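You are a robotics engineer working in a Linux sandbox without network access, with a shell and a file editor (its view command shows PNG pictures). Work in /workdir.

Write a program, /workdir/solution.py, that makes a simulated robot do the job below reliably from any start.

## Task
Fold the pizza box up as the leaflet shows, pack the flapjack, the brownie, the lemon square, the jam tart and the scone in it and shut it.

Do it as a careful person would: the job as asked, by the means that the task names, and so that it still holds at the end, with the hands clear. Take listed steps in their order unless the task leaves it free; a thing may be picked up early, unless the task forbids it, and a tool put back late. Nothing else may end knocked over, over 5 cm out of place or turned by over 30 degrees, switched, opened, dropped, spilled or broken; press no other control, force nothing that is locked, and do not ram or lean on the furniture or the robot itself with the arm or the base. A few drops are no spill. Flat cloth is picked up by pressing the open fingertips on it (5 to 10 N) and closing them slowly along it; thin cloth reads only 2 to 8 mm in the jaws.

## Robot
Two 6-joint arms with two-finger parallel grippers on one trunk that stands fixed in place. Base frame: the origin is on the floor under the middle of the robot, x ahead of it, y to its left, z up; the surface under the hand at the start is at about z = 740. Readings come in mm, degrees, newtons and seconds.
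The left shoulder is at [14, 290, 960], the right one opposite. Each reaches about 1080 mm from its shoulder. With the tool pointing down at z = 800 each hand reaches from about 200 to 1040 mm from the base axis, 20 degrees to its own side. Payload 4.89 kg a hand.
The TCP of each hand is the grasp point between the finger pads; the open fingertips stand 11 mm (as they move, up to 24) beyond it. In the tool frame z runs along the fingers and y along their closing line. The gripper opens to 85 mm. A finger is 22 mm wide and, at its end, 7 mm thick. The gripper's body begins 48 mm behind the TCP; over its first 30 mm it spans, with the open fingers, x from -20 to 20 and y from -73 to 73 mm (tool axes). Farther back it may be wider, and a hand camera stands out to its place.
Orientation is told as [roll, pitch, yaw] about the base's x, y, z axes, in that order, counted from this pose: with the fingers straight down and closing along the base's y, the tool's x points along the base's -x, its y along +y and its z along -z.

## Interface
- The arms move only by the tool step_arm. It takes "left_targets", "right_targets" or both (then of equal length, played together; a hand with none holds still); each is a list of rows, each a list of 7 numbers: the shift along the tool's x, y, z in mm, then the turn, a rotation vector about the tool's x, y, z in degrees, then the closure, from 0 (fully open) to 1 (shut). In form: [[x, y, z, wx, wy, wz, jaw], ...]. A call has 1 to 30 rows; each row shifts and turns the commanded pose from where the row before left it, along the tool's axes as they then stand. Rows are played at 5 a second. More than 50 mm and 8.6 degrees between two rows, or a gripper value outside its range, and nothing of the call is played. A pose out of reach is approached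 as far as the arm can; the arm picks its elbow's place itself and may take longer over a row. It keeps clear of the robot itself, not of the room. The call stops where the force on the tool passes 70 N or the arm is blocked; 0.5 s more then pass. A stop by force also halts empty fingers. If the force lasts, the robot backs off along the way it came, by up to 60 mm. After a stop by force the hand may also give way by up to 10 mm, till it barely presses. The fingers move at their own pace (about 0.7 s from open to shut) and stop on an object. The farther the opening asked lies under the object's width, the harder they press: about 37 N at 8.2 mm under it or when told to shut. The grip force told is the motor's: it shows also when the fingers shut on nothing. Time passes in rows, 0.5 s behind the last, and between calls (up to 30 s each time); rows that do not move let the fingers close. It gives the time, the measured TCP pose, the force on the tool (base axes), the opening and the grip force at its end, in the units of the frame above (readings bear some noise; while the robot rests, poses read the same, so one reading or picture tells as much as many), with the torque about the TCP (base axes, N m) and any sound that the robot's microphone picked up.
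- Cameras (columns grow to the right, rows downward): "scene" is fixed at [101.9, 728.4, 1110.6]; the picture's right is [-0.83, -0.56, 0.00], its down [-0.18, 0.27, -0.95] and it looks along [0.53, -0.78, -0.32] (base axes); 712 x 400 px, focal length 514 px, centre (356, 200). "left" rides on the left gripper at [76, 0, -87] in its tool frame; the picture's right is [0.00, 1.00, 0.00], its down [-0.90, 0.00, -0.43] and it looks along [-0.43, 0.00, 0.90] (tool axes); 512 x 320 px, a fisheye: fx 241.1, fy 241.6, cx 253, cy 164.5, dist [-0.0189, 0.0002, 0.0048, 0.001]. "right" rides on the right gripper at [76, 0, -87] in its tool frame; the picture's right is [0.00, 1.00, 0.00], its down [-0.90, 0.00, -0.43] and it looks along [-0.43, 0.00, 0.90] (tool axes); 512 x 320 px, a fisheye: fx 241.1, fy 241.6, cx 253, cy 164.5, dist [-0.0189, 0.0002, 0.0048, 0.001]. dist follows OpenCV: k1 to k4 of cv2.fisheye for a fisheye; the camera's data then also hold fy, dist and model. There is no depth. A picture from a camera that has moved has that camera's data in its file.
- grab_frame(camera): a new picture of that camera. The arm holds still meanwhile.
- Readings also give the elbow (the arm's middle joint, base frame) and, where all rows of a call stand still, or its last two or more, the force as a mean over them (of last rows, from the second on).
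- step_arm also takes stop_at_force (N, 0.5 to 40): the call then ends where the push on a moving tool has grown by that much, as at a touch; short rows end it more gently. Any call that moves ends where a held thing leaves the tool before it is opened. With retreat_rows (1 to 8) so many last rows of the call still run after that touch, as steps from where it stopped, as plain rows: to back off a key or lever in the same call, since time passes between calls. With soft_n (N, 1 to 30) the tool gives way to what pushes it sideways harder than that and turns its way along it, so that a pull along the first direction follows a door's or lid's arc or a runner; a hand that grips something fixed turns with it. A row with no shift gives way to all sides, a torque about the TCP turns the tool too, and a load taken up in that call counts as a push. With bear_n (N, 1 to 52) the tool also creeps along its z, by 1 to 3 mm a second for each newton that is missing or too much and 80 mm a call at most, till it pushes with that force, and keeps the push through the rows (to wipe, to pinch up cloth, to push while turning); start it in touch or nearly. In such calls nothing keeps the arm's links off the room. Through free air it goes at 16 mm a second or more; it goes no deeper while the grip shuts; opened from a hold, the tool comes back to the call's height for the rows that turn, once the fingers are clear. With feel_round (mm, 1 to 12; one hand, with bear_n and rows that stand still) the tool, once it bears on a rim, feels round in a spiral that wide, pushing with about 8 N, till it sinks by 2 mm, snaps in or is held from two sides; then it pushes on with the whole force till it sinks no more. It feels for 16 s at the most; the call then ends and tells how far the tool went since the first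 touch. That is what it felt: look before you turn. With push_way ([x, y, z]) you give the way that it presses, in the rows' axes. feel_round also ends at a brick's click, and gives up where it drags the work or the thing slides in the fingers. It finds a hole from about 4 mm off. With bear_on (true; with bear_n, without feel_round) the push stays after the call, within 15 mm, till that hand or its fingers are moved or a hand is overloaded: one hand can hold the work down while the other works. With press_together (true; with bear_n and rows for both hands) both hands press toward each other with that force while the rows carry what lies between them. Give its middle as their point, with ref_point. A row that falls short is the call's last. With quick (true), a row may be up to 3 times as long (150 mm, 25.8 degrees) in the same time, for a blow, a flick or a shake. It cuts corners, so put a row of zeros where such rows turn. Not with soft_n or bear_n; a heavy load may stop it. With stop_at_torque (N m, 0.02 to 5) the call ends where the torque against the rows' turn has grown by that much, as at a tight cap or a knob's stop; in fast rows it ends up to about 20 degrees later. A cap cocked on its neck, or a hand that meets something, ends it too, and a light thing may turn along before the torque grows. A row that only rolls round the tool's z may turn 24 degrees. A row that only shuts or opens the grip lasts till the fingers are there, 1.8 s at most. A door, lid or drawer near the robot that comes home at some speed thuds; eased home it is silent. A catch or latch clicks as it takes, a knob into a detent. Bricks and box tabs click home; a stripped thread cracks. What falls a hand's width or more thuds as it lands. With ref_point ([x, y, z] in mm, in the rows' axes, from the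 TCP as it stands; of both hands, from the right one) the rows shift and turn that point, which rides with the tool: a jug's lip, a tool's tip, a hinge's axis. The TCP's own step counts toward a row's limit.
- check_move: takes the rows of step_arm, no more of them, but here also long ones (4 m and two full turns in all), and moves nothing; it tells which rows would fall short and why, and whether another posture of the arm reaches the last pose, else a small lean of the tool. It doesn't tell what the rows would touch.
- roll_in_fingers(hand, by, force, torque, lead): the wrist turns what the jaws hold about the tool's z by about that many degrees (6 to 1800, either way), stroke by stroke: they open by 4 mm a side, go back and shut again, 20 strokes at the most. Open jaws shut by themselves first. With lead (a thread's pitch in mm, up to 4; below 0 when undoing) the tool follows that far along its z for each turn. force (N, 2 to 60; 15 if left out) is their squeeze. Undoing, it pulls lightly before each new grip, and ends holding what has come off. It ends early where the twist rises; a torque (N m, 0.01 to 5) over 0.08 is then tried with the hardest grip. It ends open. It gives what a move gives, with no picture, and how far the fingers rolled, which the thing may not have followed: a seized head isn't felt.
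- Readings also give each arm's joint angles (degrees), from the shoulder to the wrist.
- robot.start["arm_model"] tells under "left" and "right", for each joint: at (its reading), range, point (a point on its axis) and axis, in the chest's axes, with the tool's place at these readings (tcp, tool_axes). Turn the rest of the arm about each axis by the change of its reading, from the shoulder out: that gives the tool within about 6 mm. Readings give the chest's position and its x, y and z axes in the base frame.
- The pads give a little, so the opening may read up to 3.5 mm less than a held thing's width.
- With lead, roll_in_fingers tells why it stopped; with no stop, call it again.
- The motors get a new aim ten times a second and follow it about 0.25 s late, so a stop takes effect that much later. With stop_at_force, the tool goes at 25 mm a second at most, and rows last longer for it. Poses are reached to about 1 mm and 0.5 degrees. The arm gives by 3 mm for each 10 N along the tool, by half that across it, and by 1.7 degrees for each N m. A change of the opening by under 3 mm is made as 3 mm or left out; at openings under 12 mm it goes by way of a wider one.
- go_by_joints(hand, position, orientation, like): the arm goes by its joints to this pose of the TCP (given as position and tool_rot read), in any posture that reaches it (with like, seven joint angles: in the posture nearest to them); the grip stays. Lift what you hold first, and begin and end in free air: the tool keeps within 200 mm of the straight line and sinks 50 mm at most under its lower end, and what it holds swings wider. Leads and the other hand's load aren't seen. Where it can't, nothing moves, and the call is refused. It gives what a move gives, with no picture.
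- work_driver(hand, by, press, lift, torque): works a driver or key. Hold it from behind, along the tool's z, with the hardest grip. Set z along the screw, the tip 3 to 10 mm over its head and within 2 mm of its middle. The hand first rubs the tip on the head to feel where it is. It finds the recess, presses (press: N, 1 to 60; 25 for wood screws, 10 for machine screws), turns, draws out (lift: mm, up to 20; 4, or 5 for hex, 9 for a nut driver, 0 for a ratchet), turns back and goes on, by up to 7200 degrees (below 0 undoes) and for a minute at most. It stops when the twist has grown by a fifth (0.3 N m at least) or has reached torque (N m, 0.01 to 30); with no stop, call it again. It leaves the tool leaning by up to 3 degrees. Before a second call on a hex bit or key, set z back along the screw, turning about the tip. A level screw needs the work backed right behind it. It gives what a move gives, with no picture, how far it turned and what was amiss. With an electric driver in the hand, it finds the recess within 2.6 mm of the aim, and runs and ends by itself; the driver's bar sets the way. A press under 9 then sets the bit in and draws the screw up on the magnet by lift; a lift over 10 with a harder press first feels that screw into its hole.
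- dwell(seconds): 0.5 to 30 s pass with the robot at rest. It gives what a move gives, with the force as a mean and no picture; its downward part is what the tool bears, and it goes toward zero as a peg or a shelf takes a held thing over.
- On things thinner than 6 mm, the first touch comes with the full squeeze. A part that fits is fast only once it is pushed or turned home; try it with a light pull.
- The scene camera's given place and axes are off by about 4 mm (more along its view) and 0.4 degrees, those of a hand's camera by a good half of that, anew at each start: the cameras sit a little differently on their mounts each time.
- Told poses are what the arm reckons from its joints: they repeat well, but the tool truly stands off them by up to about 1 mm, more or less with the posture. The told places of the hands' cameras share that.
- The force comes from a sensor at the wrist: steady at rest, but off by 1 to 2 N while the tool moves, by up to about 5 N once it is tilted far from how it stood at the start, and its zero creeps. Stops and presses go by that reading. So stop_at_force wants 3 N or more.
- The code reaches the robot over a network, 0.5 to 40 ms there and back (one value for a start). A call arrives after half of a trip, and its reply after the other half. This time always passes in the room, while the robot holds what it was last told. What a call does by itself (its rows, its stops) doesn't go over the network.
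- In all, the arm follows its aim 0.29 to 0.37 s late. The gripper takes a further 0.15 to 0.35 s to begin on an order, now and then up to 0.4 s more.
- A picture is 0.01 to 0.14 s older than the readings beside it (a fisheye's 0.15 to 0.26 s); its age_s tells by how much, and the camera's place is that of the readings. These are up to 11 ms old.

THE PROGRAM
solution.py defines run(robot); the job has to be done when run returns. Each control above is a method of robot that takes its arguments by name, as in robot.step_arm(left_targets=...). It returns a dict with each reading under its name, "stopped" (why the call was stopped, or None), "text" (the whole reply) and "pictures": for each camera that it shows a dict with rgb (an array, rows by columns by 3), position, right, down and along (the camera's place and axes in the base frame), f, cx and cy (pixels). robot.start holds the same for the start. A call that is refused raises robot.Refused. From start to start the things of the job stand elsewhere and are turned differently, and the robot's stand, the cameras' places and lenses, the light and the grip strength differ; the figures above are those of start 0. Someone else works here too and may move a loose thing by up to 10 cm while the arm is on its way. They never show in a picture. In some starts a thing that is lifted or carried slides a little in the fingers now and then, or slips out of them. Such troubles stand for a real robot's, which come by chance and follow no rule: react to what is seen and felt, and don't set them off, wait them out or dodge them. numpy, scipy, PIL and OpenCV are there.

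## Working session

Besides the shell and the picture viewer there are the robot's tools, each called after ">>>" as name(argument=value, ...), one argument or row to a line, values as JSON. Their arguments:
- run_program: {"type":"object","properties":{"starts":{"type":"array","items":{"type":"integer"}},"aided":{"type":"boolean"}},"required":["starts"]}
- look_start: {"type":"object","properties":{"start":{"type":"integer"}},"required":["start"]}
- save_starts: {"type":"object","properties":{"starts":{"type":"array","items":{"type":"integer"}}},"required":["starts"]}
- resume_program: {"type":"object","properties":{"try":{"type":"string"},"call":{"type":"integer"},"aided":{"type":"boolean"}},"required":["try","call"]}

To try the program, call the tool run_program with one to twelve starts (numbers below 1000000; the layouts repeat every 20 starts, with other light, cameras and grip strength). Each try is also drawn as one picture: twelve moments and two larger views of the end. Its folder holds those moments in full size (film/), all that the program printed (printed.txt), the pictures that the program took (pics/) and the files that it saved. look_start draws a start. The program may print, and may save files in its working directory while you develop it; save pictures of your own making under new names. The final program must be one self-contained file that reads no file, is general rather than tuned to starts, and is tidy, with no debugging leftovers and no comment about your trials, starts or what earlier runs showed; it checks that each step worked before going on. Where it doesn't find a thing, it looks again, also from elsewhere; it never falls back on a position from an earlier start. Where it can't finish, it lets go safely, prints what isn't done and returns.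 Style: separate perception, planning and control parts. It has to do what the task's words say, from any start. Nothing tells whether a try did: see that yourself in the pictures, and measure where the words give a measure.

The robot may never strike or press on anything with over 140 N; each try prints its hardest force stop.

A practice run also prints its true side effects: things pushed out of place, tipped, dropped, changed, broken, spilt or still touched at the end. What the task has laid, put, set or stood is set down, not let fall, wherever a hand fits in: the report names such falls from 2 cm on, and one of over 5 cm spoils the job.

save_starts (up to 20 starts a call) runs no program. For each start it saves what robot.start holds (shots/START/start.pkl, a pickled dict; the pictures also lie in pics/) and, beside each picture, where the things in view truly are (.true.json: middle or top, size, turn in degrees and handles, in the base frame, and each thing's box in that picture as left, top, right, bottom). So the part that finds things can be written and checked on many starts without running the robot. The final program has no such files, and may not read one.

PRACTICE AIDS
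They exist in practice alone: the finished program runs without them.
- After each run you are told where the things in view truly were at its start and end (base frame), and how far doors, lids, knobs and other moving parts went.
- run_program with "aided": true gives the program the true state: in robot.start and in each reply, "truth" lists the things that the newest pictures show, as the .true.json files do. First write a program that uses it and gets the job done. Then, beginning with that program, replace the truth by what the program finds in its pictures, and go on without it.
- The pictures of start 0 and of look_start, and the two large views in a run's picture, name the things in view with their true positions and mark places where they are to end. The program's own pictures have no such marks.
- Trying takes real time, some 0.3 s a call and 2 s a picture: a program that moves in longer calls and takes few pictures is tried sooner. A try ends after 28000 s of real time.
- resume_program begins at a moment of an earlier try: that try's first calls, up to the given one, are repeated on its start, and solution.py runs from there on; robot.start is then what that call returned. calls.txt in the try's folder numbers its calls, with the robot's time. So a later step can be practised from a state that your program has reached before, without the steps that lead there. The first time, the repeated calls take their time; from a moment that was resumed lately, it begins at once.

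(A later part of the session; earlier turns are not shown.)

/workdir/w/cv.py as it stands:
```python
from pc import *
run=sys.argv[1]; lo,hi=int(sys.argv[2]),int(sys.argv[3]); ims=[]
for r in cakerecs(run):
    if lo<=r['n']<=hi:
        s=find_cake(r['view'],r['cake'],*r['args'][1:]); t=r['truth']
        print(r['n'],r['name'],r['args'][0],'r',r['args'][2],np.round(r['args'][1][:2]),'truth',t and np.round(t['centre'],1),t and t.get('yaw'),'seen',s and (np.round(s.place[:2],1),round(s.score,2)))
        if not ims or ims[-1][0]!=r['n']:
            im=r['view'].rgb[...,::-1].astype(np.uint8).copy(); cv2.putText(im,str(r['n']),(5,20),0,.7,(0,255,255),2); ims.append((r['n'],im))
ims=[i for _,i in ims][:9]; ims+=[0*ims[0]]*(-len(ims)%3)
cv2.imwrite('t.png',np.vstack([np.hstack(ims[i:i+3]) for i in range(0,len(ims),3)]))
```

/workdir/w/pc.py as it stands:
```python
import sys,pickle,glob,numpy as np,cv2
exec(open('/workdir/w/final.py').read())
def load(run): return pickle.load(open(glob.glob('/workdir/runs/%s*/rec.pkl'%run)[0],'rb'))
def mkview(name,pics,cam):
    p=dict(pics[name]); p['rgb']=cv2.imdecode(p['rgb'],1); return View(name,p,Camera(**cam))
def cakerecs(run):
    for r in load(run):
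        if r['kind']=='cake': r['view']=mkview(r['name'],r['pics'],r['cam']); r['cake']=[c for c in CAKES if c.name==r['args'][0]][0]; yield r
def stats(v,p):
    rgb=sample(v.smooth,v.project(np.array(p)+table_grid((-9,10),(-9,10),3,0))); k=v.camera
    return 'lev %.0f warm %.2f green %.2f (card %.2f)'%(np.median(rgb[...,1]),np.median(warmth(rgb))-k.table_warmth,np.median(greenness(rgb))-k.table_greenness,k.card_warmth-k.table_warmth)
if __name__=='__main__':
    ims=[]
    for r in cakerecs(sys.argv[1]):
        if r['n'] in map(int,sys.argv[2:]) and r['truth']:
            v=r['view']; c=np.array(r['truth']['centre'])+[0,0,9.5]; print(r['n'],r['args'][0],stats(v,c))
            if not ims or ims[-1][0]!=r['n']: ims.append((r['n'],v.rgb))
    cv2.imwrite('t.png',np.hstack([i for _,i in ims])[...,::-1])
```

>>> run_program(
  starts=[110,103,109,100,117,104],
  aided=true,
)

```text
start 110: the program ran to its end; ended at 1077 s after 818 calls; force stops 0; side effects: none; picture: runs/068_start110/film.png
truly, at the start (base frame, mm): pizza box middle [445.0, 200.0, 741.0], turned -180.0 degrees; flapjack middle [331.0, -245.0, 753.0], turned -17.0 degrees; pizza box inside top [445.0, 198.0, 743.0], turned -180.0 degrees; brownie middle [376.0, -300.0, 754.0], turned -11.0 degrees; lemon square middle [318.0, -340.0, 754.0], turned -5.0 degrees; jam tart middle [364.0, -395.0, 753.0], turned 1.0 degrees; scone middle [306.0, -436.0, 754.0], turned 7.0 degrees; box leaflet middle [736.0, 46.0, 873.0], turned -93.0 degrees; pizza box left back ear middle [555.0, 85.0, 741.0], turned to 0.0 degrees (shut 90.0, open 0.0); pizza box left lid wing middle [546.0, -30.0, 741.0], turned to 0.0 degrees (shut 90.0, open 0.0); pizza box back wall middle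 [445.0, 84.0, 741.0], turned to -0.0 degrees (shut 90.0, open 0.0); pizza box lid middle [445.0, -26.0, 741.0], turned to 0.0 degrees (shut 90.0, open 0.0); pizza box left side middle [556.0, 200.0, 741.0], turned to 0.0 degrees (shut 90.0, open 0.0); pizza box lid flap middle [445.0, -132.0, 741.0], turned to 0.0 degrees (shut 90.0, open 0.0); pizza box right lid wing middle [344.0, -30.0, 741.0], turned to 0.0 degrees (shut 90.0, open 0.0); pizza box right back ear middle [335.0, 85.0, 741.0], turned to 0.0 degrees (shut 90.0, open 0.0)
truly, at the end (base frame, mm): pizza box middle [454.0, 205.0, 741.0], turned -178.0 degrees; flapjack middle [453.0, 204.0, 752.0], turned 2.0 degrees; pizza box inside top [454.0, 204.0, 743.0], turned -178.0 degrees; brownie middle [376.0, -300.0, 754.0], turned -11.0 degrees; lemon square middle [318.0, -340.0, 754.0], turned -5.0 degrees; jam tart middle [364.0, -395.0, 753.0], turned 1.0 degrees; scone middle [306.0, -436.0, 754.0], turned 7.0 degrees; cake tray middle [344.0, -344.0, 746.0], turned 173.0 degrees; pizza box wall top middle [451.0, 294.0, 790.0], turned to 78.8 degrees (shut 90.0, open 0.0); pizza box front wall middle [451.0, 297.0, 766.0], turned to 89.5 degrees (shut 90.0, open 0.0); pizza box lid flap middle [459.0, 51.0, 945.0], turned to 97.6 degrees (shut 90.0, open 0.0); pizza box right lid wing middle [362.0, 62.0, 865.0], turned to 35.9 degrees (shut 90.0, open 0.0); pizza box lid middle [459.0, 56.0, 859.0], turned to 28.4 degrees (shut 90.0, open 0.0); pizza box left side middle [541.0, 208.0, 766.0], turned to 88.7 degrees (shut 90.0, open 0.0); pizza box right side middle [367.0, 203.0, 766.0], turned to 88.7 degrees (shut 90.0, open 0.0); pizza box left lid wing middle [556.0, 68.0, 865.0], turned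 to 36.3 degrees (shut 90.0, open 0.0)
truly, parts that move: pizza box left back ear turns from 90 (shut) to 0 (open) degrees: 0 at the start, -22.5 to 161.4 on the way, 86 at the end; pizza box left lid wing turns from 90 (shut) to 0 (open) degrees: 0 at the start, 0 to 94.4 on the way, 36.3 at the end; pizza box back wall turns from 90 (shut) to 0 (open) degrees: -0 at the start, -0.3 to 90.8 on the way, 45.2 at the end; pizza box lid turns from 90 (shut) to 0 (open) degrees: 0 at the start, 0 to 54.5 on the way, 28.4 at the end; pizza box left side turns from 90 (shut) to 0 (open) degrees: 0 at the start, 0 to 144.1 on the way, 88.7 at the end; pizza box lid flap turns from 90 (shut) to 0 (open) degrees: 0 at the start, 0 to 172 on the way, 97.6 at the end; pizza box right lid wing turns from 90 (shut) to 0 (open) degrees: 0 at the start, 0 to 90 on the way, 35.9 at the end; pizza box right back ear turns from 90 (shut) to 0 (open) degrees: 0 at the start, -23.5 to 166.9 on the way, 88.9 at the end
== find the blank [0, 0s]
== fold the far side up [19, 16s]
  L 46  FS 84/86 
== fold the near side up [46, 66s]
  L 73  NS 84/86 
== turn the far front ear in [73, 116s]
  L 93  FS 79/79 FFE 83/83 
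== turn the near front ear in [93, 140s]
  L 105  NS 76/77 NFE 87/83 
== crease the inner wall [105, 153s]
  L 124  IW 87/86 
== lift the front wall [124, 175s]
  L 135  FW 20/22 IW 86/85 
== roll the front wall over and latch it [135, 185s]
   NOTE 153 ['heard: click, click']
   press 38N True
== turn the far back ear in [156, 217s]
  L 176  FS 87/89 FBE 86/86 
== turn the near back ear in [176, 239s]
  L 188 e[-2.   3.  -0.1] NS 88/89 NBE 90/89 
== crease the near wing [188, 252s]
  L 214  NWg 44/45 
== crease the far wing [214, 282s]
  L 240  FWg 51/47 
== crease the flap [240, 310s]
  L 267  F 102/102 
== raise the back wall and the lid [267, 348s]
   CHECK every row is in reach
  L 282  BW 5/-0 L 11/15 
  L 292  BW 38/91 L 34/28 FWg 39/36 NWg 41/36 
== push the box to where both hands can work on it [292, 394s]
== pack the flapjack [292, 394s]
   low 0.62 0.4    C 320 flapj r25 None
== pack the brownie [320, 427s]
  C 344 brown r20 None
  C 368 brown r20 None
  C 392 brown r20 None
  C 416 brown r20 None
  C 440 brown r20 None
Could not pack the brownie at this go: the brownie is not where it seemed to be.
  C 467 brown r20 None
  C 491 brown r20 None
  C 515 brown r20 None
  C 539 brown r20 None
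  C 563 brown r20 None
Could not pack the brownie at this go: the brownie is not where it seemed to be.
  C 590 brown r20 None
  C 614 brown r20 None
  C 638 brown r20 None
  C 662 brown r20 None
  C 686 brown r20 None
Could not pack the brownie at this go: the brownie is not where it seemed to be.
  C 712 brown r20 None
  C 736 brown r20 None
  C 760 brown r20 None
  C 784 brown r20 None
  C 808 brown r20 None
Could not pack the brownie at this go: the brownie is not where it seemed to be.
Not done: pack the brownie; pack the lemon square; pack the jam tart; pack the scone; see that all cakes lie in the box; tuck the wings in; press the lid shut
creep 28.4 28.4
END 818 1077s X=454 Y=205 Y=2 FW=90 WT=79 IW=100 BW=45 L=28 F=98 FS=89 FFE=90 FBE=86 FWg=36 NS=89 NFE=90 NBE=89 NWg=36
  cakes [-1. -1. 12.] [ -96. -502.   14.] [-155. -540.   14.] [-111. -596.   13.] [-170. -635.   14.]
  pose err mean [-0.9  1.8 -0. ] sd [0.7 0.9 0.2]

start 103: the program ran to its end; ended at 752 s after 559 calls; force stops 0; side effects: none; picture: runs/068_start103/film.png
truly, at the start (base frame, mm): pizza box middle [445.0, 300.0, 741.0], turned 180.0 degrees; flapjack middle [529.0, -133.0, 753.0], turned -15.0 degrees; pizza box inside top [445.0, 298.0, 743.0], turned 180.0 degrees; brownie middle [576.0, -186.0, 754.0], turned -9.0 degrees; lemon square middle [520.0, -228.0, 754.0], turned -3.0 degrees; jam tart middle [567.0, -281.0, 753.0], turned 3.0 degrees; scone middle [510.0, -324.0, 754.0], turned 9.0 degrees; box leaflet middle [732.0, 226.0, 873.0], turned -88.0 degrees; cake tray middle [545.0, -231.0, 746.0], turned 175.0 degrees; pizza box left side middle [556.0, 300.0, 741.0], turned to 0.0 degrees (shut 90.0, open 0.0); pizza box left back ear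 middle [555.0, 184.0, 741.0], turned to 0.0 degrees (shut 90.0, open 0.0); pizza box left front ear middle [556.0, 417.0, 741.0], turned to -0.0 degrees (shut 90.0, open 0.0); pizza box left lid wing middle [546.0, 70.0, 741.0], turned to 0.0 degrees (shut 90.0, open 0.0); pizza box back wall middle [445.0, 184.0, 741.0], turned to -0.0 degrees (shut 90.0, open 0.0); pizza box front wall middle [445.0, 415.0, 741.0], turned to -0.0 degrees (shut 90.0, open 0.0); pizza box wall top middle [445.0, 443.0, 741.0], turned to -0.0 degrees (shut 90.0, open 0.0)
truly, at the end (base frame, mm): pizza box middle [539.0, 287.0, 741.0], turned -132.0 degrees; flapjack middle [546.0, 277.0, 752.0], turned 49.0 degrees; pizza box inside top [541.0, 286.0, 743.0], turned -132.0 degrees; brownie middle [548.0, 337.0, 753.0], turned 50.0 degrees; lemon square middle [486.0, 265.0, 753.0], turned 50.0 degrees; jam tart middle [603.0, 298.0, 752.0], turned 53.0 degrees; scone middle [542.0, 223.0, 753.0], turned 59.0 degrees; pizza box lid flap middle [702.0, 143.0, 913.0], turned to 98.7 degrees (shut 90.0, open 0.0); pizza box lid middle [677.0, 165.0, 834.0], turned to 28.0 degrees (shut 90.0, open 0.0); pizza box right lid wing middle [608.0, 104.0, 846.0], turned to 60.8 degrees (shut 90.0, open 0.0); pizza box left lid wing middle [729.0, 240.0, 846.0], turned to 61.2 degrees (shut 90.0, open 0.0); box leaflet middle [797.0, 248.0, 873.0], turned -102.0 degrees; pizza box wall top middle [473.0, 346.0, 790.0], turned to 78.2 degrees (shut 90.0, open 0.0); pizza box back wall middle [624.0, 212.0, 752.0], turned to 26.6 degrees (shut 90.0, open 0.0); pizza box right back ear middle [566.0, 183.0, 766.0], turned to 87.4 degrees (shut 90.0, open 0.0); pizza box left back ear middle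 [646.0, 273.0, 766.0], turned to 86.4 degrees (shut 90.0, open 0.0)
truly, parts that move: pizza box left side turns from 90 (shut) to 0 (open) degrees: 0 at the start, 0 to 144.8 on the way, 88.8 at the end; pizza box left back ear turns from 90 (shut) to 0 (open) degrees: 0 at the start, -24.4 to 162.4 on the way, 86.4 at the end; pizza box left front ear turns from 90 (shut) to 0 (open) degrees: -0 at the start, -24.4 to 158 on the way, 89.6 at the end; pizza box left lid wing turns from 90 (shut) to 0 (open) degrees: 0 at the start, 0 to 105.1 on the way, 61.2 at the end; pizza box back wall turns from 90 (shut) to 0 (open) degrees: -0 at the start, -0.9 to 75.8 on the way, 26.6 at the end; pizza box front wall turns from 90 (shut) to 0 (open) degrees: -0 at the start, -0 to 90.5 on the way, 89.5 at the end; pizza box wall top turns from 90 (shut) to 0 (open) degrees: -0 at the start, -0.7 to 80.3 on the way, 78.2 at the end; pizza box lid turns from 90 (shut) to 0 (open) degrees: 0 at the start, -0.3 to 70.3 on the way, 28 at the end
pjack [331, 430s]
   low 0.69 0.0     NOTE 356 ['stopped in row 9 (right hand): the held thing left the tool; ']
== pack the brownie [360, 466s]
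   low 0.74 0.4    L 377 e[-0.5  3.5 -0.2] 
== pack the lemon square [381, 494s]
   low 0.64 0.0    L 398 e[-1.5  3.5 -0.3] 
   NOTE 399 ['stopped in row 9 (right hand): the held thing left the tool; ']
== pack the jam tart [403, 522s]
   low 0.72 0.0    L 420 e[-0.5  3.9 -0.3] 
== pack the scone [424, 549s]
   low 0.66 1.3    L 441 e[-1.7  3.9 -0.2] 
== see that all cakes lie in the box [445, 576s]
== tuck the wings in [453, 585s]
  L 457 e[-0.   3.  -0.1] BW 30/33 L 36/34 FWg 39/37 NWg 37/37 
  L 463 e[-1.2  4.7 -0.1] BW 31/33 L 36/34 FWg 37/37 NWg 41/37 
  L 470  BW 60/66 L 61/55 FWg 30/101 NWg 97/97 
  L 478  BW 63/73 L 67/57 FWg 0/84 NWg 82/84 
Could not tuck the wings in at this go.
  L 482  BW 63/73 L 68/57 FWg 0/84 NWg 82/84 
  L 488 e[-1.4  3.5  0.1] BW 68/73 L 61/57 FWg 0/84 NWg 83/84 
  L 495  BW 71/76 L 59/58 FWg 80/97 NWg 94/97 
  L 503  BW 32/39 L 60/37 FWg 10/58 NWg 62/57 
Could not tuck the wings in at this go.
  L 507  BW 37/39 L 40/37 FWg 10/58 NWg 58/57 
  L 513 e[-2.5  3.2 -0.6] BW 35/39 L 40/37 FWg 50/58 NWg 65/57 
  L 520  BW 60/40 L 64/57 FWg 80/105 NWg 101/102 
  L 528 e[ 13.6 -12.1  -0.1] BW 24/45 L 72/32 FWg 50/61 NWg 62/60 
Could not tuck the wings in at this go.
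  L 532  BW 30/45 L 52/32 FWg 50/61 NWg 63/60 
  L 538 e[-4.   3.4 -0.2] BW 38/45 L 39/32 FWg 50/61 NWg 55/60 
  L 545  BW 55/64 L 66/58 FWg 60/103 NWg 100/104 
   NOTE 549 ['right hand out of reach, approached as far as the arm can: row 6 (row 6: joint 3 at its end (1 is at the shoulder); short by 23.0 mm and 2.0 degrees)']
Could not tuck the wings in at this go: a pose is out of reach.
   NOTE 551 ['right hand out of reach, approached as far as the arm can: row 1 (row 1: joint 3 at its end (1 is at the shoulder); short by 11.0 mm and 0.0 degrees)']
Could not let go cleanly: a pose is out of reach.
   NOTE 553 ['right hand out of reach, approached as far as the arm can: row 1 (row 1: joint 3 at its end (1 is at the shoulder); short by 11.0 mm and 0.0 degrees)']
Could not let go cleanly: a pose is out of reach.
Not done: tuck the wings in; press the lid shut
creep 28.0 28.0
END 559 752s X=539 Y=287 Y=48 FW=90 WT=78 IW=101 BW=27 L=28 F=99 FS=89 FFE=90 FBE=86 FWg=61 NS=89 NFE=90 NBE=87 NWg=61
  cakes [ -3. -12.  12.] [43. 27. 13.] [-52.  25.  13.] [ 51. -40.  12.] [-46. -45.  13.]
  pose err mean [-0.6  1.9  0. ] sd [2.  2.  0.4]

start 109: the program ran to its end; ended at 649 s after 467 calls; force stops 0; side effects: none; picture: runs/068_start109/film.png
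truly, at the start (base frame, mm): pizza box middle [395.0, 300.0, 741.0], turned 180.0 degrees; flapjack middle [417.0, -135.0, 753.0], turned -51.0 degrees; pizza box inside top [395.0, 298.0, 743.0], turned 180.0 degrees; brownie middle [424.0, -205.0, 754.0], turned -45.0 degrees; lemon square middle [353.0, -207.0, 754.0], turned -39.0 degrees; jam tart middle [361.0, -278.0, 753.0], turned -33.0 degrees; scone middle [290.0, -280.0, 754.0], turned -27.0 degrees; box leaflet middle [688.0, 225.0, 873.0], turned -93.0 degrees; pizza box left back ear middle [505.0, 184.0, 741.0], turned to 0.0 degrees (shut 90.0, open 0.0); pizza box left lid wing middle [496.0, 70.0, 741.0], turned to 0.0 degrees (shut 90.0, open 0.0); cake tray middle [373.0, -224.0, 746.0], turned 139.0 degrees; pizza box back wall middle [395.0, 184.0, 741.0], turned to -0.0 degrees (shut 90.0, open 0.0); pizza box lid middle [395.0, 73.0, 741.0], turned to 0.0 degrees (shut 90.0, open 0.0); pizza box left side middle [506.0, 300.0, 741.0], turned to 0.0 degrees (shut 90.0, open 0.0); pizza box lid flap middle [395.0, -33.0, 741.0], turned to 0.0 degrees (shut 90.0, open 0.0); pizza box right lid wing middle [294.0, 70.0, 741.0], turned to 0.0 degrees (shut 90.0, open 0.0)
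truly, at the end (base frame, mm): pizza box inside top [411.0, 209.0, 743.0], turned -177.0 degrees; pizza box wall top middle [405.0, 299.0, 790.0], turned to 78.2 degrees (shut 90.0, open 0.0); pizza box front wall middle [405.0, 303.0, 766.0], turned to 89.5 degrees (shut 90.0, open 0.0); pizza box inner wall middle [406.0, 296.0, 767.0], turned to 100.8 degrees (shut 90.0, open 0.0); pizza box lid flap middle [406.0, 290.0, 767.0], turned to 97.3 degrees (shut 90.0, open 0.0); pizza box lid middle [411.0, 207.0, 788.0], turned to 90.6 degrees (shut 90.0, open 0.0); pizza box back wall middle [416.0, 120.0, 766.0], turned to 90.5 degrees (shut 90.0, open 0.0); pizza box left lid wing middle [493.0, 214.0, 769.0], turned to 87.7 degrees (shut 90.0, open 0.0); pizza box left side middle [497.0, 216.0, 766.0], turned to 89.2 degrees (shut 90.0, open 0.0); pizza box right lid wing middle [328.0, 205.0, 769.0], turned to 87.7 degrees (shut 90.0, open 0.0); pizza box right side middle [324.0, 206.0, 766.0], turned to 89.2 degrees (shut 90.0, open 0.0); cake tray middle [373.0, -224.0, 746.0], turned 139.0 degrees; box leaflet middle [688.0, 225.0, 873.0], turned -93.0 degrees
truly, parts that move: pizza box left back ear turns from 90 (shut) to 0 (open) degrees: 0 at the start, -17.4 to 167.2 on the way, 88.3 at the end; pizza box left lid wing turns from 90 (shut) to 0 (open) degrees: 0 at the start, 0 to 98.6 on the way, 87.7 at the end; pizza box back wall turns from 90 (shut) to 0 (open) degrees: -0 at the start, -1.3 to 90.5 on the way, 90.5 at the end; pizza box lid turns from 90 (shut) to 0 (open) degrees: 0 at the start, 0 to 90.6 on the way, 90.6 at the end; pizza box left side turns from 90 (shut) to 0 (open) degrees: 0 at the start, 0 to 142.3 on the way, 89.2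 at the end; pizza box lid flap turns from 90 (shut) to 0 (open) degrees: 0 at the start, 0 to 172 on the way, 97.3 at the end; pizza box right lid wing turns from 90 (shut) to 0 (open) degrees: 0 at the start, 0 to 100.2 on the way, 87.7 at the end; pizza box front wall turns from 90 (shut) to 0 (open) degrees: -0 at the start, -0 to 90.6 on the way, 89.5 at the end
== find the blank [0, 0s]
== fold the far side up [19, 16s]
  L 39 e[2.4 5.4 0.5] 
  L 46  FS 84/85 
== fold the near side up [46, 65s]
  L 73  NS 84/87 
== turn the far front ear in [73, 115s]
  L 93  FS 76/77 FFE 83/84 
== turn the near front ear in [93, 138s]
  L 105  NS 79/80 NFE 86/83 
== crease the inner wall [105, 150s]
  L 124  IW 87/86 
== lift the front wall [124, 172s]
  L 135  FW 19/21 IW 87/84 
== roll the front wall over and latch it [135, 182s]
   NOTE 142 ['stopped in row 7 (left hand): the held thing left the tool; ']
   NOTE 143 ['stopped in row 4 (left hand): the held thing left the tool; ']
   NOTE 156 ['heard: click, click']
   press 40N True
== turn the far back ear in [159, 216s]
  L 179  FS 87/89 FBE 89/89 
== turn the near back ear in [179, 239s]
  L 191  NS 88/89 NBE 90/85 
== crease the near wing [191, 251s]
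  L 217  NWg 45/47 
== crease the far wing [217, 280s]
  L 243  FWg 47/46 
== crease the flap [243, 306s]
  L 270  F 101/102 
== raise the back wall and the lid [270, 343s]
   CHECK every row is in reach
  L 285  BW 3/-0 L 14/16 
  L 295  BW 41/-0 L 33/28 FWg 40/36 NWg 37/36 
== push the box to where both hands can work on it [295, 386s]
== pack the flapjack [307, 397s]
   low 0.67 0.4  == pack the brownie [335, 431s]
   low 0.73 0.4     NOTE 347 ['stopped in row 3 (right hand): the held thing left the tool; ']
== pack the lemon square [357, 459s]
   low 0.63 1.1  == pack the jam tart [378, 487s]
   low 0.70 0.8    L 395 e[ 2.3  3.5 -0.4] 
== pack the scone [399, 513s]
   low 0.64 0.9  == see that all cakes lie in the box [420, 540s]
== tuck the wings in [428, 548s]
  L 432  BW 35/40 L 31/26 FWg 39/36 NWg 37/36 
  L 438 e[ 1.   3.7 -0.5] BW 37/40 L 27/26 FWg 37/36 NWg 38/36 
  L 445  BW 71/39 L 51/48 FWg 61/98 NWg 99/100 
  L 453  BW 89/90 L 72/72 FWg 78/87 NWg 84/87 
== press the lid shut [453, 574s]
  L 461  BW 89/90 L 90/91 FWg 78/88 
The box is folded, packed and shut.
creep 90.6 90.6
END 467 649s X=411 Y=211 Y=3 FW=90 WT=78 IW=101 BW=90 L=91 F=97 FS=89 FFE=90 FBE=88 FWg=88 NS=89 NFE=90 NBE=90 NWg=88
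  cakes [ 1. -3. 12.] [48. 32. 13.] [-47.  31.  13.] [ 48. -33.  12.] [-48. -34.  13.]
  pose err mean [1.3 1.5 0.2] sd [0.7 1.3 0.3]

start 100: the program ran to its end; ended at 653 s after 455 calls; force stops 0; side effects: none; picture: runs/068_start100/film.png
truly, at the start (base frame, mm): pizza box middle [595.0, 200.0, 741.0], turned -180.0 degrees; flapjack middle [481.0, -405.0, 753.0], turned 116.0 degrees; pizza box inside top [595.0, 198.0, 743.0], turned -180.0 degrees; brownie middle [489.0, -335.0, 754.0], turned 122.0 degrees; lemon square middle [558.0, -349.0, 754.0], turned 128.0 degrees; jam tart middle [567.0, -279.0, 753.0], turned 134.0 degrees; scone middle [636.0, -292.0, 754.0], turned 140.0 degrees; pizza box back wall middle [595.0, 84.0, 741.0], turned to -0.0 degrees (shut 90.0, open 0.0); pizza box lid middle [595.0, -26.0, 741.0], turned to 0.0 degrees (shut 90.0, open 0.0); cake tray middle [543.0, -328.0, 746.0], turned -54.0 degrees; pizza box right back ear middle [485.0, 85.0, 741.0], turned to 0.0 degrees (shut 90.0, open 0.0); pizza box right lid wing middle [494.0, -30.0, 741.0], turned to 0.0 degrees (shut 90.0, open 0.0); pizza box left back ear middle [705.0, 85.0, 741.0], turned to 0.0 degrees (shut 90.0, open 0.0); pizza box left lid wing middle [696.0, -29.0, 741.0], turned to 0.0 degrees (shut 90.0, open 0.0); pizza box right side middle [484.0, 200.0, 741.0], turned to 0.0 degrees (shut 90.0, open 0.0); pizza box lid flap middle [595.0, -132.0, 741.0], turned to 0.0 degrees (shut 90.0, open 0.0)
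truly, at the end (base frame, mm): pizza box inside top [610.0, 205.0, 743.0], turned -178.0 degrees; pizza box wall top middle [607.0, 295.0, 790.0], turned to 78.5 degrees (shut 90.0, open 0.0); pizza box front wall middle [607.0, 298.0, 766.0], turned to 89.5 degrees (shut 90.0, open 0.0); pizza box inner wall middle [607.0, 291.0, 767.0], turned to 100.5 degrees (shut 90.0, open 0.0); pizza box lid flap middle [607.0, 285.0, 766.0], turned to 99.1 degrees (shut 90.0, open 0.0); pizza box lid middle [610.0, 202.0, 788.0], turned to 90.7 degrees (shut 90.0, open 0.0); pizza box back wall middle [612.0, 115.0, 766.0], turned to 90.5 degrees (shut 90.0, open 0.0); pizza box left lid wing middle [692.0, 207.0, 769.0], turned to 87.7 degrees (shut 90.0, open 0.0); pizza box left side middle [696.0, 209.0, 766.0], turned to 89.2 degrees (shut 90.0, open 0.0); pizza box right lid wing middle [527.0, 203.0, 769.0], turned to 87.7 degrees (shut 90.0, open 0.0); pizza box right side middle [523.0, 204.0, 766.0], turned to 89.2 degrees (shut 90.0, open 0.0); box leaflet middle [907.0, 110.0, 873.0], turned -97.0 degrees; cake tray middle [543.0, -328.0, 746.0], turned -54.0 degrees
truly, parts that move: pizza box back wall turns from 90 (shut) to 0 (open) degrees: -0 at the start, -0.4 to 90.5 on the way, 90.5 at the end; pizza box lid turns from 90 (shut) to 0 (open) degrees: 0 at the start, 0 to 90.7 on the way, 90.7 at the end; pizza box right back ear turns from 90 (shut) to 0 (open) degrees: 0 at the start, -26.9 to 160.4 on the way, 90 at the end; pizza box right lid wing turns from 90 (shut) to 0 (open) degrees: 0 at the start, 0 to 100.5 on the way, 87.7 at the end; pizza box left back ear turns from 90 (shut) to 0 (open) degrees: 0 at the start, -19.9 to 164.1 on the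 way, 90 at the end; pizza box left lid wing turns from 90 (shut) to 0 (open) degrees: 0 at the start, 0 to 102.6 on the way, 87.7 at the end; pizza box right side turns from 90 (shut) to 0 (open) degrees: 0 at the start, 0 to 145.7 on the way, 89.2 at the end; pizza box lid flap turns from 90 (shut) to 0 (open) degrees: 0 at the start, 0 to 172 on the way, 99.1 at the end
== find the blank [0, 0s]
== fold the far side up [19, 15s]
  L 46  FS 83/85 
== fold the near side up [46, 65s]
  L 73  NS 85/87 
== turn the far front ear in [73, 116s]
  L 93  FS 79/79 FFE 84/84 
== turn the near front ear in [93, 141s]
  L 105  NS 79/80 NFE 84/84 
== crease the inner wall [105, 153s]
  L 124  IW 87/86 
== lift the front wall [124, 176s]
  L 135  FW 19/21 IW 87/85 
== roll the front wall over and latch it [135, 186s]
   NOTE 142 ['stopped in row 9 (left hand): the held thing left the tool; ']
   NOTE 155 ['heard: click, click']
   press 38N True
== turn the far back ear in [158, 222s]
  L 178  FS 85/89 FBE 88/87 
== turn the near back ear in [178, 244s]
  L 190  NS 88/89 NBE 90/86 
== crease the near wing [190, 256s]
  L 216  NWg 45/47 
== crease the far wing [216, 286s]
  L 242  FWg 48/46 
== crease the flap [242, 314s]
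  L 269  F 101/102 
== raise the back wall and the lid [269, 351s]
   CHECK every row is in reach
  L 284 e[0.8 3.  0.2] BW 2/-0 L 15/15 
  L 294  BW 43/-0 L 30/28 FWg 37/36 NWg 37/36 
== push the box to where both hands can work on it [294, 396s]
== pack the flapjack [294, 396s]
   low 0.70 0.4  == pack the brownie [322, 430s]
   low 0.75 0.4  == pack the lemon square [343, 458s]
   low 0.66 0.4  == pack the jam tart [364, 486s]
   low 0.69 0.9     NOTE 376 ['stopped in row 3 (right hand): the held thing left the tool; ']
== pack the scone [386, 514s]
   low 0.60 0.6     NOTE 399 ['stopped in row 14 (right hand): the held thing left the tool; ']
== see that all cakes lie in the box [408, 542s]
== tuck the wings in [416, 550s]
  L 420  BW 43/45 L 28/28 FWg 36/36 NWg 39/36 
  L 426  BW 44/45 L 28/28 FWg 35/36 NWg 38/36 
  L 433 e[0.4 3.2 0. ] BW 70/44 L 52/47 FWg 70/103 NWg 97/98 
  L 441  BW 89/90 L 71/70 FBE 82/90 FWg 80/87 NBE 82/90 NWg 85/87 
== press the lid shut [441, 577s]
  L 449  BW 88/90 L 90/91 FBE 82/90 FWg 80/88 NBE 83/90 
The box is folded, packed and shut.
creep 90.7 90.7
END 455 653s X=609 Y=206 Y=2 FW=90 WT=78 IW=100 BW=90 L=91 F=99 FS=89 FFE=90 FBE=90 FWg=88 NS=89 NFE=90 NBE=90 NWg=88
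  cakes [ 1. -1. 12.] [44. 31. 13.] [-46.  33.  13.] [ 48. -32.  12.] [-48. -31.  13.]
  pose err mean [0.1 2.2 0.3] sd [0.8 0.6 0.3]

start 117: the program ran to its end; ended at 676 s after 477 calls; force stops 0; side effects: none; picture: runs/068_start117/film.png
truly, at the start (base frame, mm): pizza box middle [595.0, 250.0, 741.0], turned -180.0 degrees; flapjack middle [458.0, -187.0, 753.0], turned 12.0 degrees; pizza box inside top [595.0, 248.0, 743.0], turned -180.0 degrees; brownie middle [524.0, -213.0, 754.0], turned 18.0 degrees; lemon square middle [493.0, -276.0, 754.0], turned 24.0 degrees; jam tart middle [559.0, -302.0, 753.0], turned 30.0 degrees; scone middle [529.0, -366.0, 754.0], turned 36.0 degrees; cake tray middle [518.0, -267.0, 746.0], turned -158.0 degrees; pizza box lid flap middle [595.0, -82.0, 741.0], turned to 0.0 degrees (shut 90.0, open 0.0); pizza box back wall middle [595.0, 134.0, 741.0], turned to -0.0 degrees (shut 90.0, open 0.0); pizza box right back ear middle [484.0, 135.0, 741.0], turned to 0.0 degrees (shut 90.0, open 0.0); pizza box lid middle [595.0, 24.0, 741.0], turned to 0.0 degrees (shut 90.0, open 0.0); pizza box right lid wing middle [494.0, 20.0, 741.0], turned to 0.0 degrees (shut 90.0, open 0.0); pizza box left back ear middle [705.0, 135.0, 741.0], turned to 0.0 degrees (shut 90.0, open 0.0); pizza box right side middle [484.0, 250.0, 741.0], turned to 0.0 degrees (shut 90.0, open 0.0); pizza box left lid wing middle [696.0, 21.0, 741.0], turned to 0.0 degrees (shut 90.0, open 0.0)
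truly, at the end (base frame, mm): pizza box inside top [611.0, 255.0, 743.0], turned -179.0 degrees; pizza box wall top middle [609.0, 345.0, 790.0], turned to 78.3 degrees (shut 90.0, open 0.0); pizza box front wall middle [609.0, 349.0, 766.0], turned to 89.5 degrees (shut 90.0, open 0.0); pizza box inner wall middle [609.0, 342.0, 767.0], turned to 100.6 degrees (shut 90.0, open 0.0); pizza box lid flap middle [609.0, 335.0, 769.0], turned to 101.8 degrees (shut 90.0, open 0.0); pizza box lid middle [611.0, 252.0, 789.0], turned to 90.1 degrees (shut 90.0, open 0.0); pizza box back wall middle [612.0, 166.0, 766.0], turned to 90.5 degrees (shut 90.0, open 0.0); pizza box left side middle [697.0, 258.0, 766.0], turned to 89.2 degrees (shut 90.0, open 0.0); pizza box right lid wing middle [528.0, 254.0, 770.0], turned to 87.7 degrees (shut 90.0, open 0.0); pizza box right side middle [524.0, 256.0, 766.0], turned to 89.2 degrees (shut 90.0, open 0.0); box leaflet middle [894.0, 138.0, 873.0], turned -94.0 degrees; cake tray middle [518.0, -267.0, 746.0], turned -158.0 degrees
truly, parts that move: pizza box lid flap turns from 90 (shut) to 0 (open) degrees: 0 at the start, 0 to 172 on the way, 101.8 at the end; pizza box back wall turns from 90 (shut) to 0 (open) degrees: -0 at the start, -0.2 to 90.5 on the way, 90.5 at the end; pizza box right back ear turns from 90 (shut) to 0 (open) degrees: 0 at the start, -26.1 to 160.2 on the way, 89.8 at the end; pizza box lid turns from 90 (shut) to 0 (open) degrees: 0 at the start, 0 to 90.1 on the way, 90.1 at the end; pizza box right lid wing turns from 90 (shut) to 0 (open) degrees: 0 at the start, 0 to 97.6 on the way, 87.7 at the end; pizza box left back ear turns from 90 (shut) to 0 (open) degrees: 0 at the start, -21.6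 to 164.7 on the way, 89.8 at the end; pizza box right side turns from 90 (shut) to 0 (open) degrees: 0 at the start, 0 to 145.5 on the way, 89.2 at the end; pizza box left lid wing turns from 90 (shut) to 0 (open) degrees: 0 at the start, 0 to 105.6 on the way, 87.7 at the end
== find the blank [0, 0s]
== fold the far side up [19, 16s]
  L 46  FS 83/86 
== fold the near side up [46, 66s]
  L 73  NS 85/87 
== turn the far front ear in [73, 115s]
  L 93  FS 77/77 FFE 84/83 
== turn the near front ear in [93, 140s]
  L 105  NS 79/79 NFE 75/85 
== crease the inner wall [105, 152s]
  L 124  IW 87/86 NFE 75/85 
== lift the front wall [124, 175s]
  L 135  FW 19/22 IW 87/85 NFE 75/85 
== roll the front wall over and latch it [135, 184s]
   NOTE 142 ['stopped in row 9 (left hand): the held thing left the tool; ']
   NOTE 155 ['heard: click, click']
   press 35N True
== turn the far back ear in [158, 218s]
  L 178  FS 84/89 FBE 88/87 
== turn the near back ear in [178, 239s]
  L 190  NS 87/89 NBE 90/86 
== crease the near wing [190, 251s]
  L 216  NWg 44/46 
== crease the far wing [216, 281s]
  L 242  FWg 48/46 
== crease the flap [242, 308s]
  L 269  F 101/102 
== raise the back wall and the lid [269, 345s]
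   CHECK right hand would fall short: row 7, 8, 9, 10, 11, 12 (row 7: joint 3 at its end (1 is at the shoulder); short by 17.0 mm and 5.0 degrees; another posture of the arm reaches the last pose)
  L 285  BW 6/-0 L 10/9 
  L 295  BW 38/-0 L 36/28 FWg 39/37 NWg 42/37 
== push the box to where both hands can work on it [295, 391s]
== pack the flapjack [295, 391s]
  C 308 flapj r240 [551.4  21. ] 0.47
   low 0.68 0.0  == pack the brownie [334, 442s]
  C 338 brown r20 None
   low 0.77 0.4  == pack the lemon square [365, 479s]
   low 0.65 0.4  == pack the jam tart [386, 506s]
   low 0.71 0.8  == pack the scone [409, 536s]
   low 0.62 1.3  == see that all cakes lie in the box [430, 563s]
== tuck the wings in [438, 572s]
  L 442  BW 29/45 L 43/28 FWg 45/37 NWg 46/37 
  L 448  BW 42/45 L 30/28 FWg 37/37 NWg 39/37 
  L 455  BW 69/46 L 54/48 FWg 70/106 NWg 97/97 
  L 463  BW 88/90 L 73/72 FBE 82/90 FWg 81/87 NBE 83/90 NWg 84/87 
== press the lid shut [463, 599s]
  L 471  BW 88/90 L 91/90 FBE 82/90 
The box is folded, packed and shut.
creep 90.1 90.1
END 477 676s X=611 Y=257 Y=1 FW=90 WT=78 IW=101 BW=90 L=90 F=102 FS=89 FFE=90 FBE=90 FWg=88 NS=89 NFE=90 NBE=90 NWg=88
  cakes [-0. -1. 12.] [46. 30. 13.] [-46.  30.  13.] [ 46. -35.  12.] [-51. -34.  13.]
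  pose err mean [-0.4  1.4  0.2] sd [0.6 0.7 0.3]

start 104: the program ran to its end; ended at 682 s after 478 calls; force stops 0; side effects: none; picture: runs/068_start104/film.png
truly, at the start (base frame, mm): pizza box middle [395.0, 150.0, 741.0], turned -180.0 degrees; flapjack middle [579.0, -479.0, 753.0], turned -179.0 degrees; pizza box inside top [395.0, 148.0, 743.0], turned -180.0 degrees; brownie middle [519.0, -442.0, 754.0], turned -173.0 degrees; lemon square middle [560.0, -385.0, 754.0], turned -167.0 degrees; jam tart middle [500.0, -348.0, 753.0], turned -161.0 degrees; scone middle [542.0, -291.0, 754.0], turned -155.0 degrees; box leaflet middle [681.0, 69.0, 873.0], turned -90.0 degrees; cake tray middle [535.0, -390.0, 746.0], turned 11.0 degrees; pizza box left back ear middle [505.0, 35.0, 741.0], turned to 0.0 degrees (shut 90.0, open 0.0); pizza box left lid wing middle [496.0, -80.0, 741.0], turned to 0.0 degrees (shut 90.0, open 0.0); pizza box left side middle [506.0, 150.0, 741.0], turned to 0.0 degrees (shut 90.0, open 0.0); pizza box back wall middle [395.0, 34.0, 741.0], turned to -0.0 degrees (shut 90.0, open 0.0); pizza box lid middle [395.0, -76.0, 741.0], turned to 0.0 degrees (shut 90.0, open 0.0); pizza box lid flap middle [395.0, -182.0, 741.0], turned to 0.0 degrees (shut 90.0, open 0.0); pizza box left front ear middle [505.0, 267.0, 741.0], turned to -0.0 degrees (shut 90.0, open 0.0)
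truly, at the end (base frame, mm): pizza box inside top [406.0, 152.0, 743.0], turned -178.0 degrees; pizza box wall top middle [404.0, 242.0, 790.0], turned to 78.5 degrees (shut 90.0, open 0.0); pizza box front wall middle [404.0, 246.0, 766.0], turned to 89.5 degrees (shut 90.0, open 0.0); pizza box inner wall middle [404.0, 239.0, 767.0], turned to 100.5 degrees (shut 90.0, open 0.0); pizza box lid flap middle [404.0, 232.0, 768.0], turned to 101.9 degrees (shut 90.0, open 0.0); pizza box lid middle [406.0, 150.0, 788.0], turned to 90.2 degrees (shut 90.0, open 0.0); pizza box back wall middle [409.0, 63.0, 766.0], turned to 90.5 degrees (shut 90.0, open 0.0); pizza box left lid wing middle [489.0, 155.0, 770.0], turned to 87.7 degrees (shut 90.0, open 0.0); pizza box left side middle [493.0, 157.0, 766.0], turned to 89.2 degrees (shut 90.0, open 0.0); pizza box right lid wing middle [324.0, 150.0, 770.0], turned to 87.7 degrees (shut 90.0, open 0.0); pizza box right side middle [319.0, 151.0, 766.0], turned to 89.2 degrees (shut 90.0, open 0.0); box leaflet middle [681.0, 69.0, 873.0], turned -90.0 degrees; cake tray middle [535.0, -390.0, 746.0], turned 11.0 degrees
truly, parts that move: pizza box left back ear turns from 90 (shut) to 0 (open) degrees: 0 at the start, -20.7 to 163.8 on the way, 89.9 at the end; pizza box left lid wing turns from 90 (shut) to 0 (open) degrees: 0 at the start, 0 to 102.1 on the way, 87.7 at the end; pizza box left side turns from 90 (shut) to 0 (open) degrees: 0 at the start, 0 to 143.5 on the way, 89.2 at the end; pizza box back wall turns from 90 (shut) to 0 (open) degrees: -0 at the start, -1 to 90.7 on the way, 90.5 at the end; pizza box lid turns from 90 (shut) to 0 (open) degrees: 0 at the start, -0.2 to 90.2 on the way, 90.2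 at the end; pizza box lid flap turns from 90 (shut) to 0 (open) degrees: 0 at the start, 0 to 172 on the way, 101.9 at the end; pizza box left front ear turns from 90 (shut) to 0 (open) degrees: -0 at the start, -20.7 to 157.1 on the way, 89.6 at the end; pizza box front wall turns from 90 (shut) to 0 (open) degrees: -0 at the start, -0 to 90.6 on the way, 89.5 at the end
== find the blank [0, 0s]
Could not find the blank at this go.
== fold the far side up [38, 31s]
  L 65  FS 85/85 
== fold the near side up [65, 81s]
  L 92  NS 85/87 
== turn the far front ear in [92, 129s]
  L 112  FS 78/78 FFE 83/83 
== turn the near front ear in [112, 154s]
  L 124  NS 79/80 NFE 81/80 
== crease the inner wall [124, 167s]
  L 143  IW 88/86 
== lift the front wall [143, 190s]
  L 154  FW 19/21 IW 89/86 
== roll the front wall over and latch it [154, 200s]
   NOTE 161 ['stopped in row 10 (left hand): the held thing left the tool; ']
   NOTE 175 ['heard: click, click']
   press 52N True
== turn the far back ear in [178, 237s]
  L 198 e[0.6 3.3 0.3] FS 87/89 FBE 85/88 
== turn the near back ear in [198, 260s]
  L 210 e[0.1 3.3 0.4] NS 88/89 NBE 90/86 
== crease the near wing [210, 273s]
  L 236  NWg 44/45 
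== crease the far wing [236, 304s]
  L 262  FWg 50/45 
== crease the flap [262, 331s]
  L 289  F 101/102 
== raise the back wall and the lid [289, 369s]
   CHECK every row is in reach
  L 304  BW 7/-0 L 9/12 
  L 314  BW 43/46 L 30/28 FWg 39/36 NWg 37/36 
== push the box to where both hands can work on it [314, 415s]
== pack the flapjack [314, 415s]
   low 0.67 0.4  == pack the brownie [345, 454s]
   low 0.79 1.3  == pack the lemon square [366, 482s]
   low 0.64 0.4     NOTE 377 ['stopped in row 1 (right hand): the held thing left the tool; ']
== pack the jam tart [388, 513s]
   low 0.73 0.8     NOTE 399 ['stopped in row 1 (right hand): the held thing left the tool; ']
== pack the scone [410, 542s]
   low 0.64 0.4  == see that all cakes lie in the box [431, 571s]
== tuck the wings in [439, 579s]
  L 443  BW 44/45 L 28/28 FWg 39/36 NWg 36/36 
  L 449  BW 44/45 L 29/28 FWg 36/36 NWg 38/36 
  L 456 e[-0.5  3.1 -0.1] BW 69/44 L 52/47 FWg 85/102 NWg 97/100 
  L 464  BW 89/90 L 71/71 FBE 81/90 FWg 83/87 NWg 86/87 
== press the lid shut [464, 606s]
  L 472  BW 88/90 L 90/90 FBE 81/90 
The box is folded, packed and shut.
creep 90.2 90.2
END 478 682s X=406 Y=154 Y=2 FW=90 WT=78 IW=100 BW=90 L=90 F=102 FS=89 FFE=90 FBE=90 FWg=88 NS=89 NFE=90 NBE=90 NWg=88
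  cakes [ 3. -2. 12.] [49. 31. 13.] [-48.  32.  13.] [ 48. -32.  12.] [-48. -33.  13.]
  pose err mean [0.3 2.2 0.2] sd [0.7 0.8 0.3]
```

```bash
cd /workdir; cat runs/068_start103/printed.txt | sed -n '1,48p' | cut -c1-220; cd w; python3 cv.py 068_start110 292 368 | cut -c1-150 | head -40
```

```text
== find the blank [0, 0s]
Could not find the blank at this go.
== fold the far side up [38, 31s]
  L 58 e[0.1 3.9 0.4] 
  L 65  FS 84/86 
== fold the near side up [65, 81s]
  L 92  NS 82/85 
== turn the far front ear in [92, 132s]
  L 112  FS 79/80 FFE 81/84 
== turn the near front ear in [112, 156s]
  L 124  NS 76/78 NFE 87/85 
== crease the inner wall [124, 168s]
  L 143  IW 87/86 
== lift the front wall [143, 190s]
  L 154  FW 22/21 IW 84/85 
== roll the front wall over and latch it [154, 200s]
   NOTE 173 ['heard: click, click']
   press 37N True
== turn the far back ear in [176, 234s]
  L 196  FS 87/89 FBE 86/86 
== turn the near back ear in [196, 258s]
  L 208  NS 88/89 NBE 90/87 
== crease the near wing [208, 270s]
  L 234  NWg 42/44 
  L 241  NWg 45/47 
== crease the far wing [241, 307s]
  L 267  FWg 48/48 
== crease the flap [267, 335s]
  L 294  F 101/102 
== raise the back wall and the lid [294, 373s]
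   CHECK every row is in reach
  L 309  BW 7/-0 L 9/18 
  L 319  BW 36/-0 L 38/38 FWg 38/37 NWg 38/37 
== push the box to where both hands can work on it [319, 419s]
== pack the flapjack [331, 430s]
   low 0.69 0.0     NOTE 356 ['stopped in row 9 (right hand): the held thing left the tool; ']
== pack the brownie [360, 466s]
   low 0.74 0.4    L 377 e[-0.5  3.5 -0.2] 
== pack the lemon square [381, 494s]
   low 0.64 0.0    L 398 e[-1.5  3.5 -0.3] 
   NOTE 399 ['stopped in row 9 (right hand): the held thing left the tool; ']
== pack the jam tart [403, 522s]
   low 0.72 0.0    L 420 e[-0.5  3.9 -0.3] 
== pack the scone [424, 549s]
   low 0.66 1.3    L 441 e[-1.7  3.9 -0.2] 
== see that all cakes lie in the box [445, 576s]
== tuck the wings in [453, 585s]
  L 457 e[-0.   3.  -0.1] BW 30/33 L 36/34 FWg 39/37 NWg 37/37 
296 right flapjack r 240 [ 473. -319.] truth [ 331. -245.  753.] -17.0 seen (array([ 331.9, -245.8]), np.float64(0.42))
296 right brownie r 240 [ 473. -319.] truth [ 376. -300.  754.] -11.0 seen None
296 right jam tart r 240 [ 473. -319.] truth [ 364. -395.  753.] 1.0 seen (array([ 363.1, -393.4]), np.float64(0.44))
296 right scone r 240 [ 473. -319.] truth [ 306. -436.  754.] 7.0 seen None
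299 right flapjack r 240 [ 538. -320.] truth [ 331. -245.  753.] -17.0 seen (array([ 329.7, -245.1]), np.float64(0.44))
299 right brownie r 240 [ 538. -320.] truth [ 376. -300.  754.] -11.0 seen None
299 right jam tart r 240 [ 538. -320.] truth [ 364. -395.  753.] 1.0 seen (array([ 364.9, -392.7]), np.float64(0.47))
299 right scone r 240 [ 538. -320.] truth [ 306. -436.  754.] 7.0 seen None
303 right flapjack r 20 [ 330. -245.] truth [ 331. -245.  753.] -17.0 seen (array([ 329.3, -243.9]), np.float64(0.6))
320 right flapjack r 25 [453. 205.] truth [453. 204. 752.] 2.0 seen None
323 right brownie r 240 [ 473. -319.] truth [ 376. -300.  754.] -11.0 seen None
323 right jam tart r 240 [ 473. -319.] truth [ 364. -395.  753.] 1.0 seen (array([ 363.1, -393. ]), np.float64(0.53))
323 right scone r 240 [ 473. -319.] truth [ 306. -436.  754.] 7.0 seen (array([ 305.1, -433.8]), np.float64(0.44))
326 right brownie r 240 [ 538. -320.] truth [ 376. -300.  754.] -11.0 seen None
326 right jam tart r 240 [ 538. -320.] truth [ 364. -395.  753.] 1.0 seen (array([ 364.9, -393.1]), np.float64(0.46))
326 right scone r 240 [ 538. -320.] truth [ 306. -436.  754.] 7.0 seen None
329 right brownie r 240 [ 603. -340.] truth [ 376. -300.  754.] -11.0 seen None
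329 right jam tart r 240 [ 603. -340.] truth [ 364. -395.  753.] 1.0 seen None
329 right scone r 240 [ 603. -340.] truth [ 306. -436.  754.] 7.0 seen None
332 right brownie r 240 [ 668. -340.] truth [ 376. -300.  754.] -11.0 seen None
332 right jam tart r 240 [ 668. -340.] truth [ 364. -395.  753.] 1.0 seen None
332 right scone r 240 [ 668. -340.] truth [ 306. -436.  754.] 7.0 seen None
336 left brownie r 240 [ 464. -129.] truth [ 376. -300.  754.] -11.0 seen (array([ 375.4, -297. ]), np.float64(0.64))
336 left lemon square r 240 [ 464. -129.] truth [ 318. -340.  754.] -5.0 seen (array([ 317.4, -337.8]), np.float64(0.47))
336 left jam tart r 240 [ 464. -129.] truth [ 364. -395.  753.] 1.0 seen None
336 left scone r 240 [ 464. -129.] truth [ 306. -436.  754.] 7.0 seen None
339 left brownie r 240 [ 529. -129.] truth [ 376. -300.  754.] -11.0 seen (array([ 376. , -297.1]), np.float64(0.62))
339 left lemon square r 240 [ 529. -129.] truth [ 318. -340.  754.] -5.0 seen (array([ 318.4, -337.9]), np.float64(0.47))
339 left jam tart r 240 [ 529. -129.] truth [ 364. -395.  753.] 1.0 seen None
339 left scone r 240 [ 529. -129.] truth [ 306. -436.  754.] 7.0 seen None
344 right brownie r 20 [ 376. -297.] truth [ 376. -300.  754.] -11.0 seen None
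347 right brownie r 240 [ 473. -319.] truth [ 376. -300.  754.] -11.0 seen None
347 right jam tart r 240 [ 473. -319.] truth [ 364. -395.  753.] 1.0 seen (array([ 363.1, -393. ]), np.float64(0.48))
347 right scone r 240 [ 473. -319.] truth [ 306. -436.  754.] 7.0 seen None
350 right brownie r 240 [ 538. -320.] truth [ 376. -300.  754.] -11.0 seen None
350 right jam tart r 240 [ 538. -320.] truth [ 364. -395.  753.] 1.0 seen (array([ 364.5, -392.7]), np.float64(0.49))
350 right scone r 240 [ 538. -320.] truth [ 306. -436.  754.] 7.0 seen None
353 right brownie r 240 [ 603. -340.] truth [ 376. -300.  754.] -11.0 seen None
353 right jam tart r 240 [ 603. -340.] truth [ 364. -395.  753.] 1.0 seen None
353 right scone r 240 [ 603. -340.] truth [ 306. -436.  754.] 7.0 seen None
```

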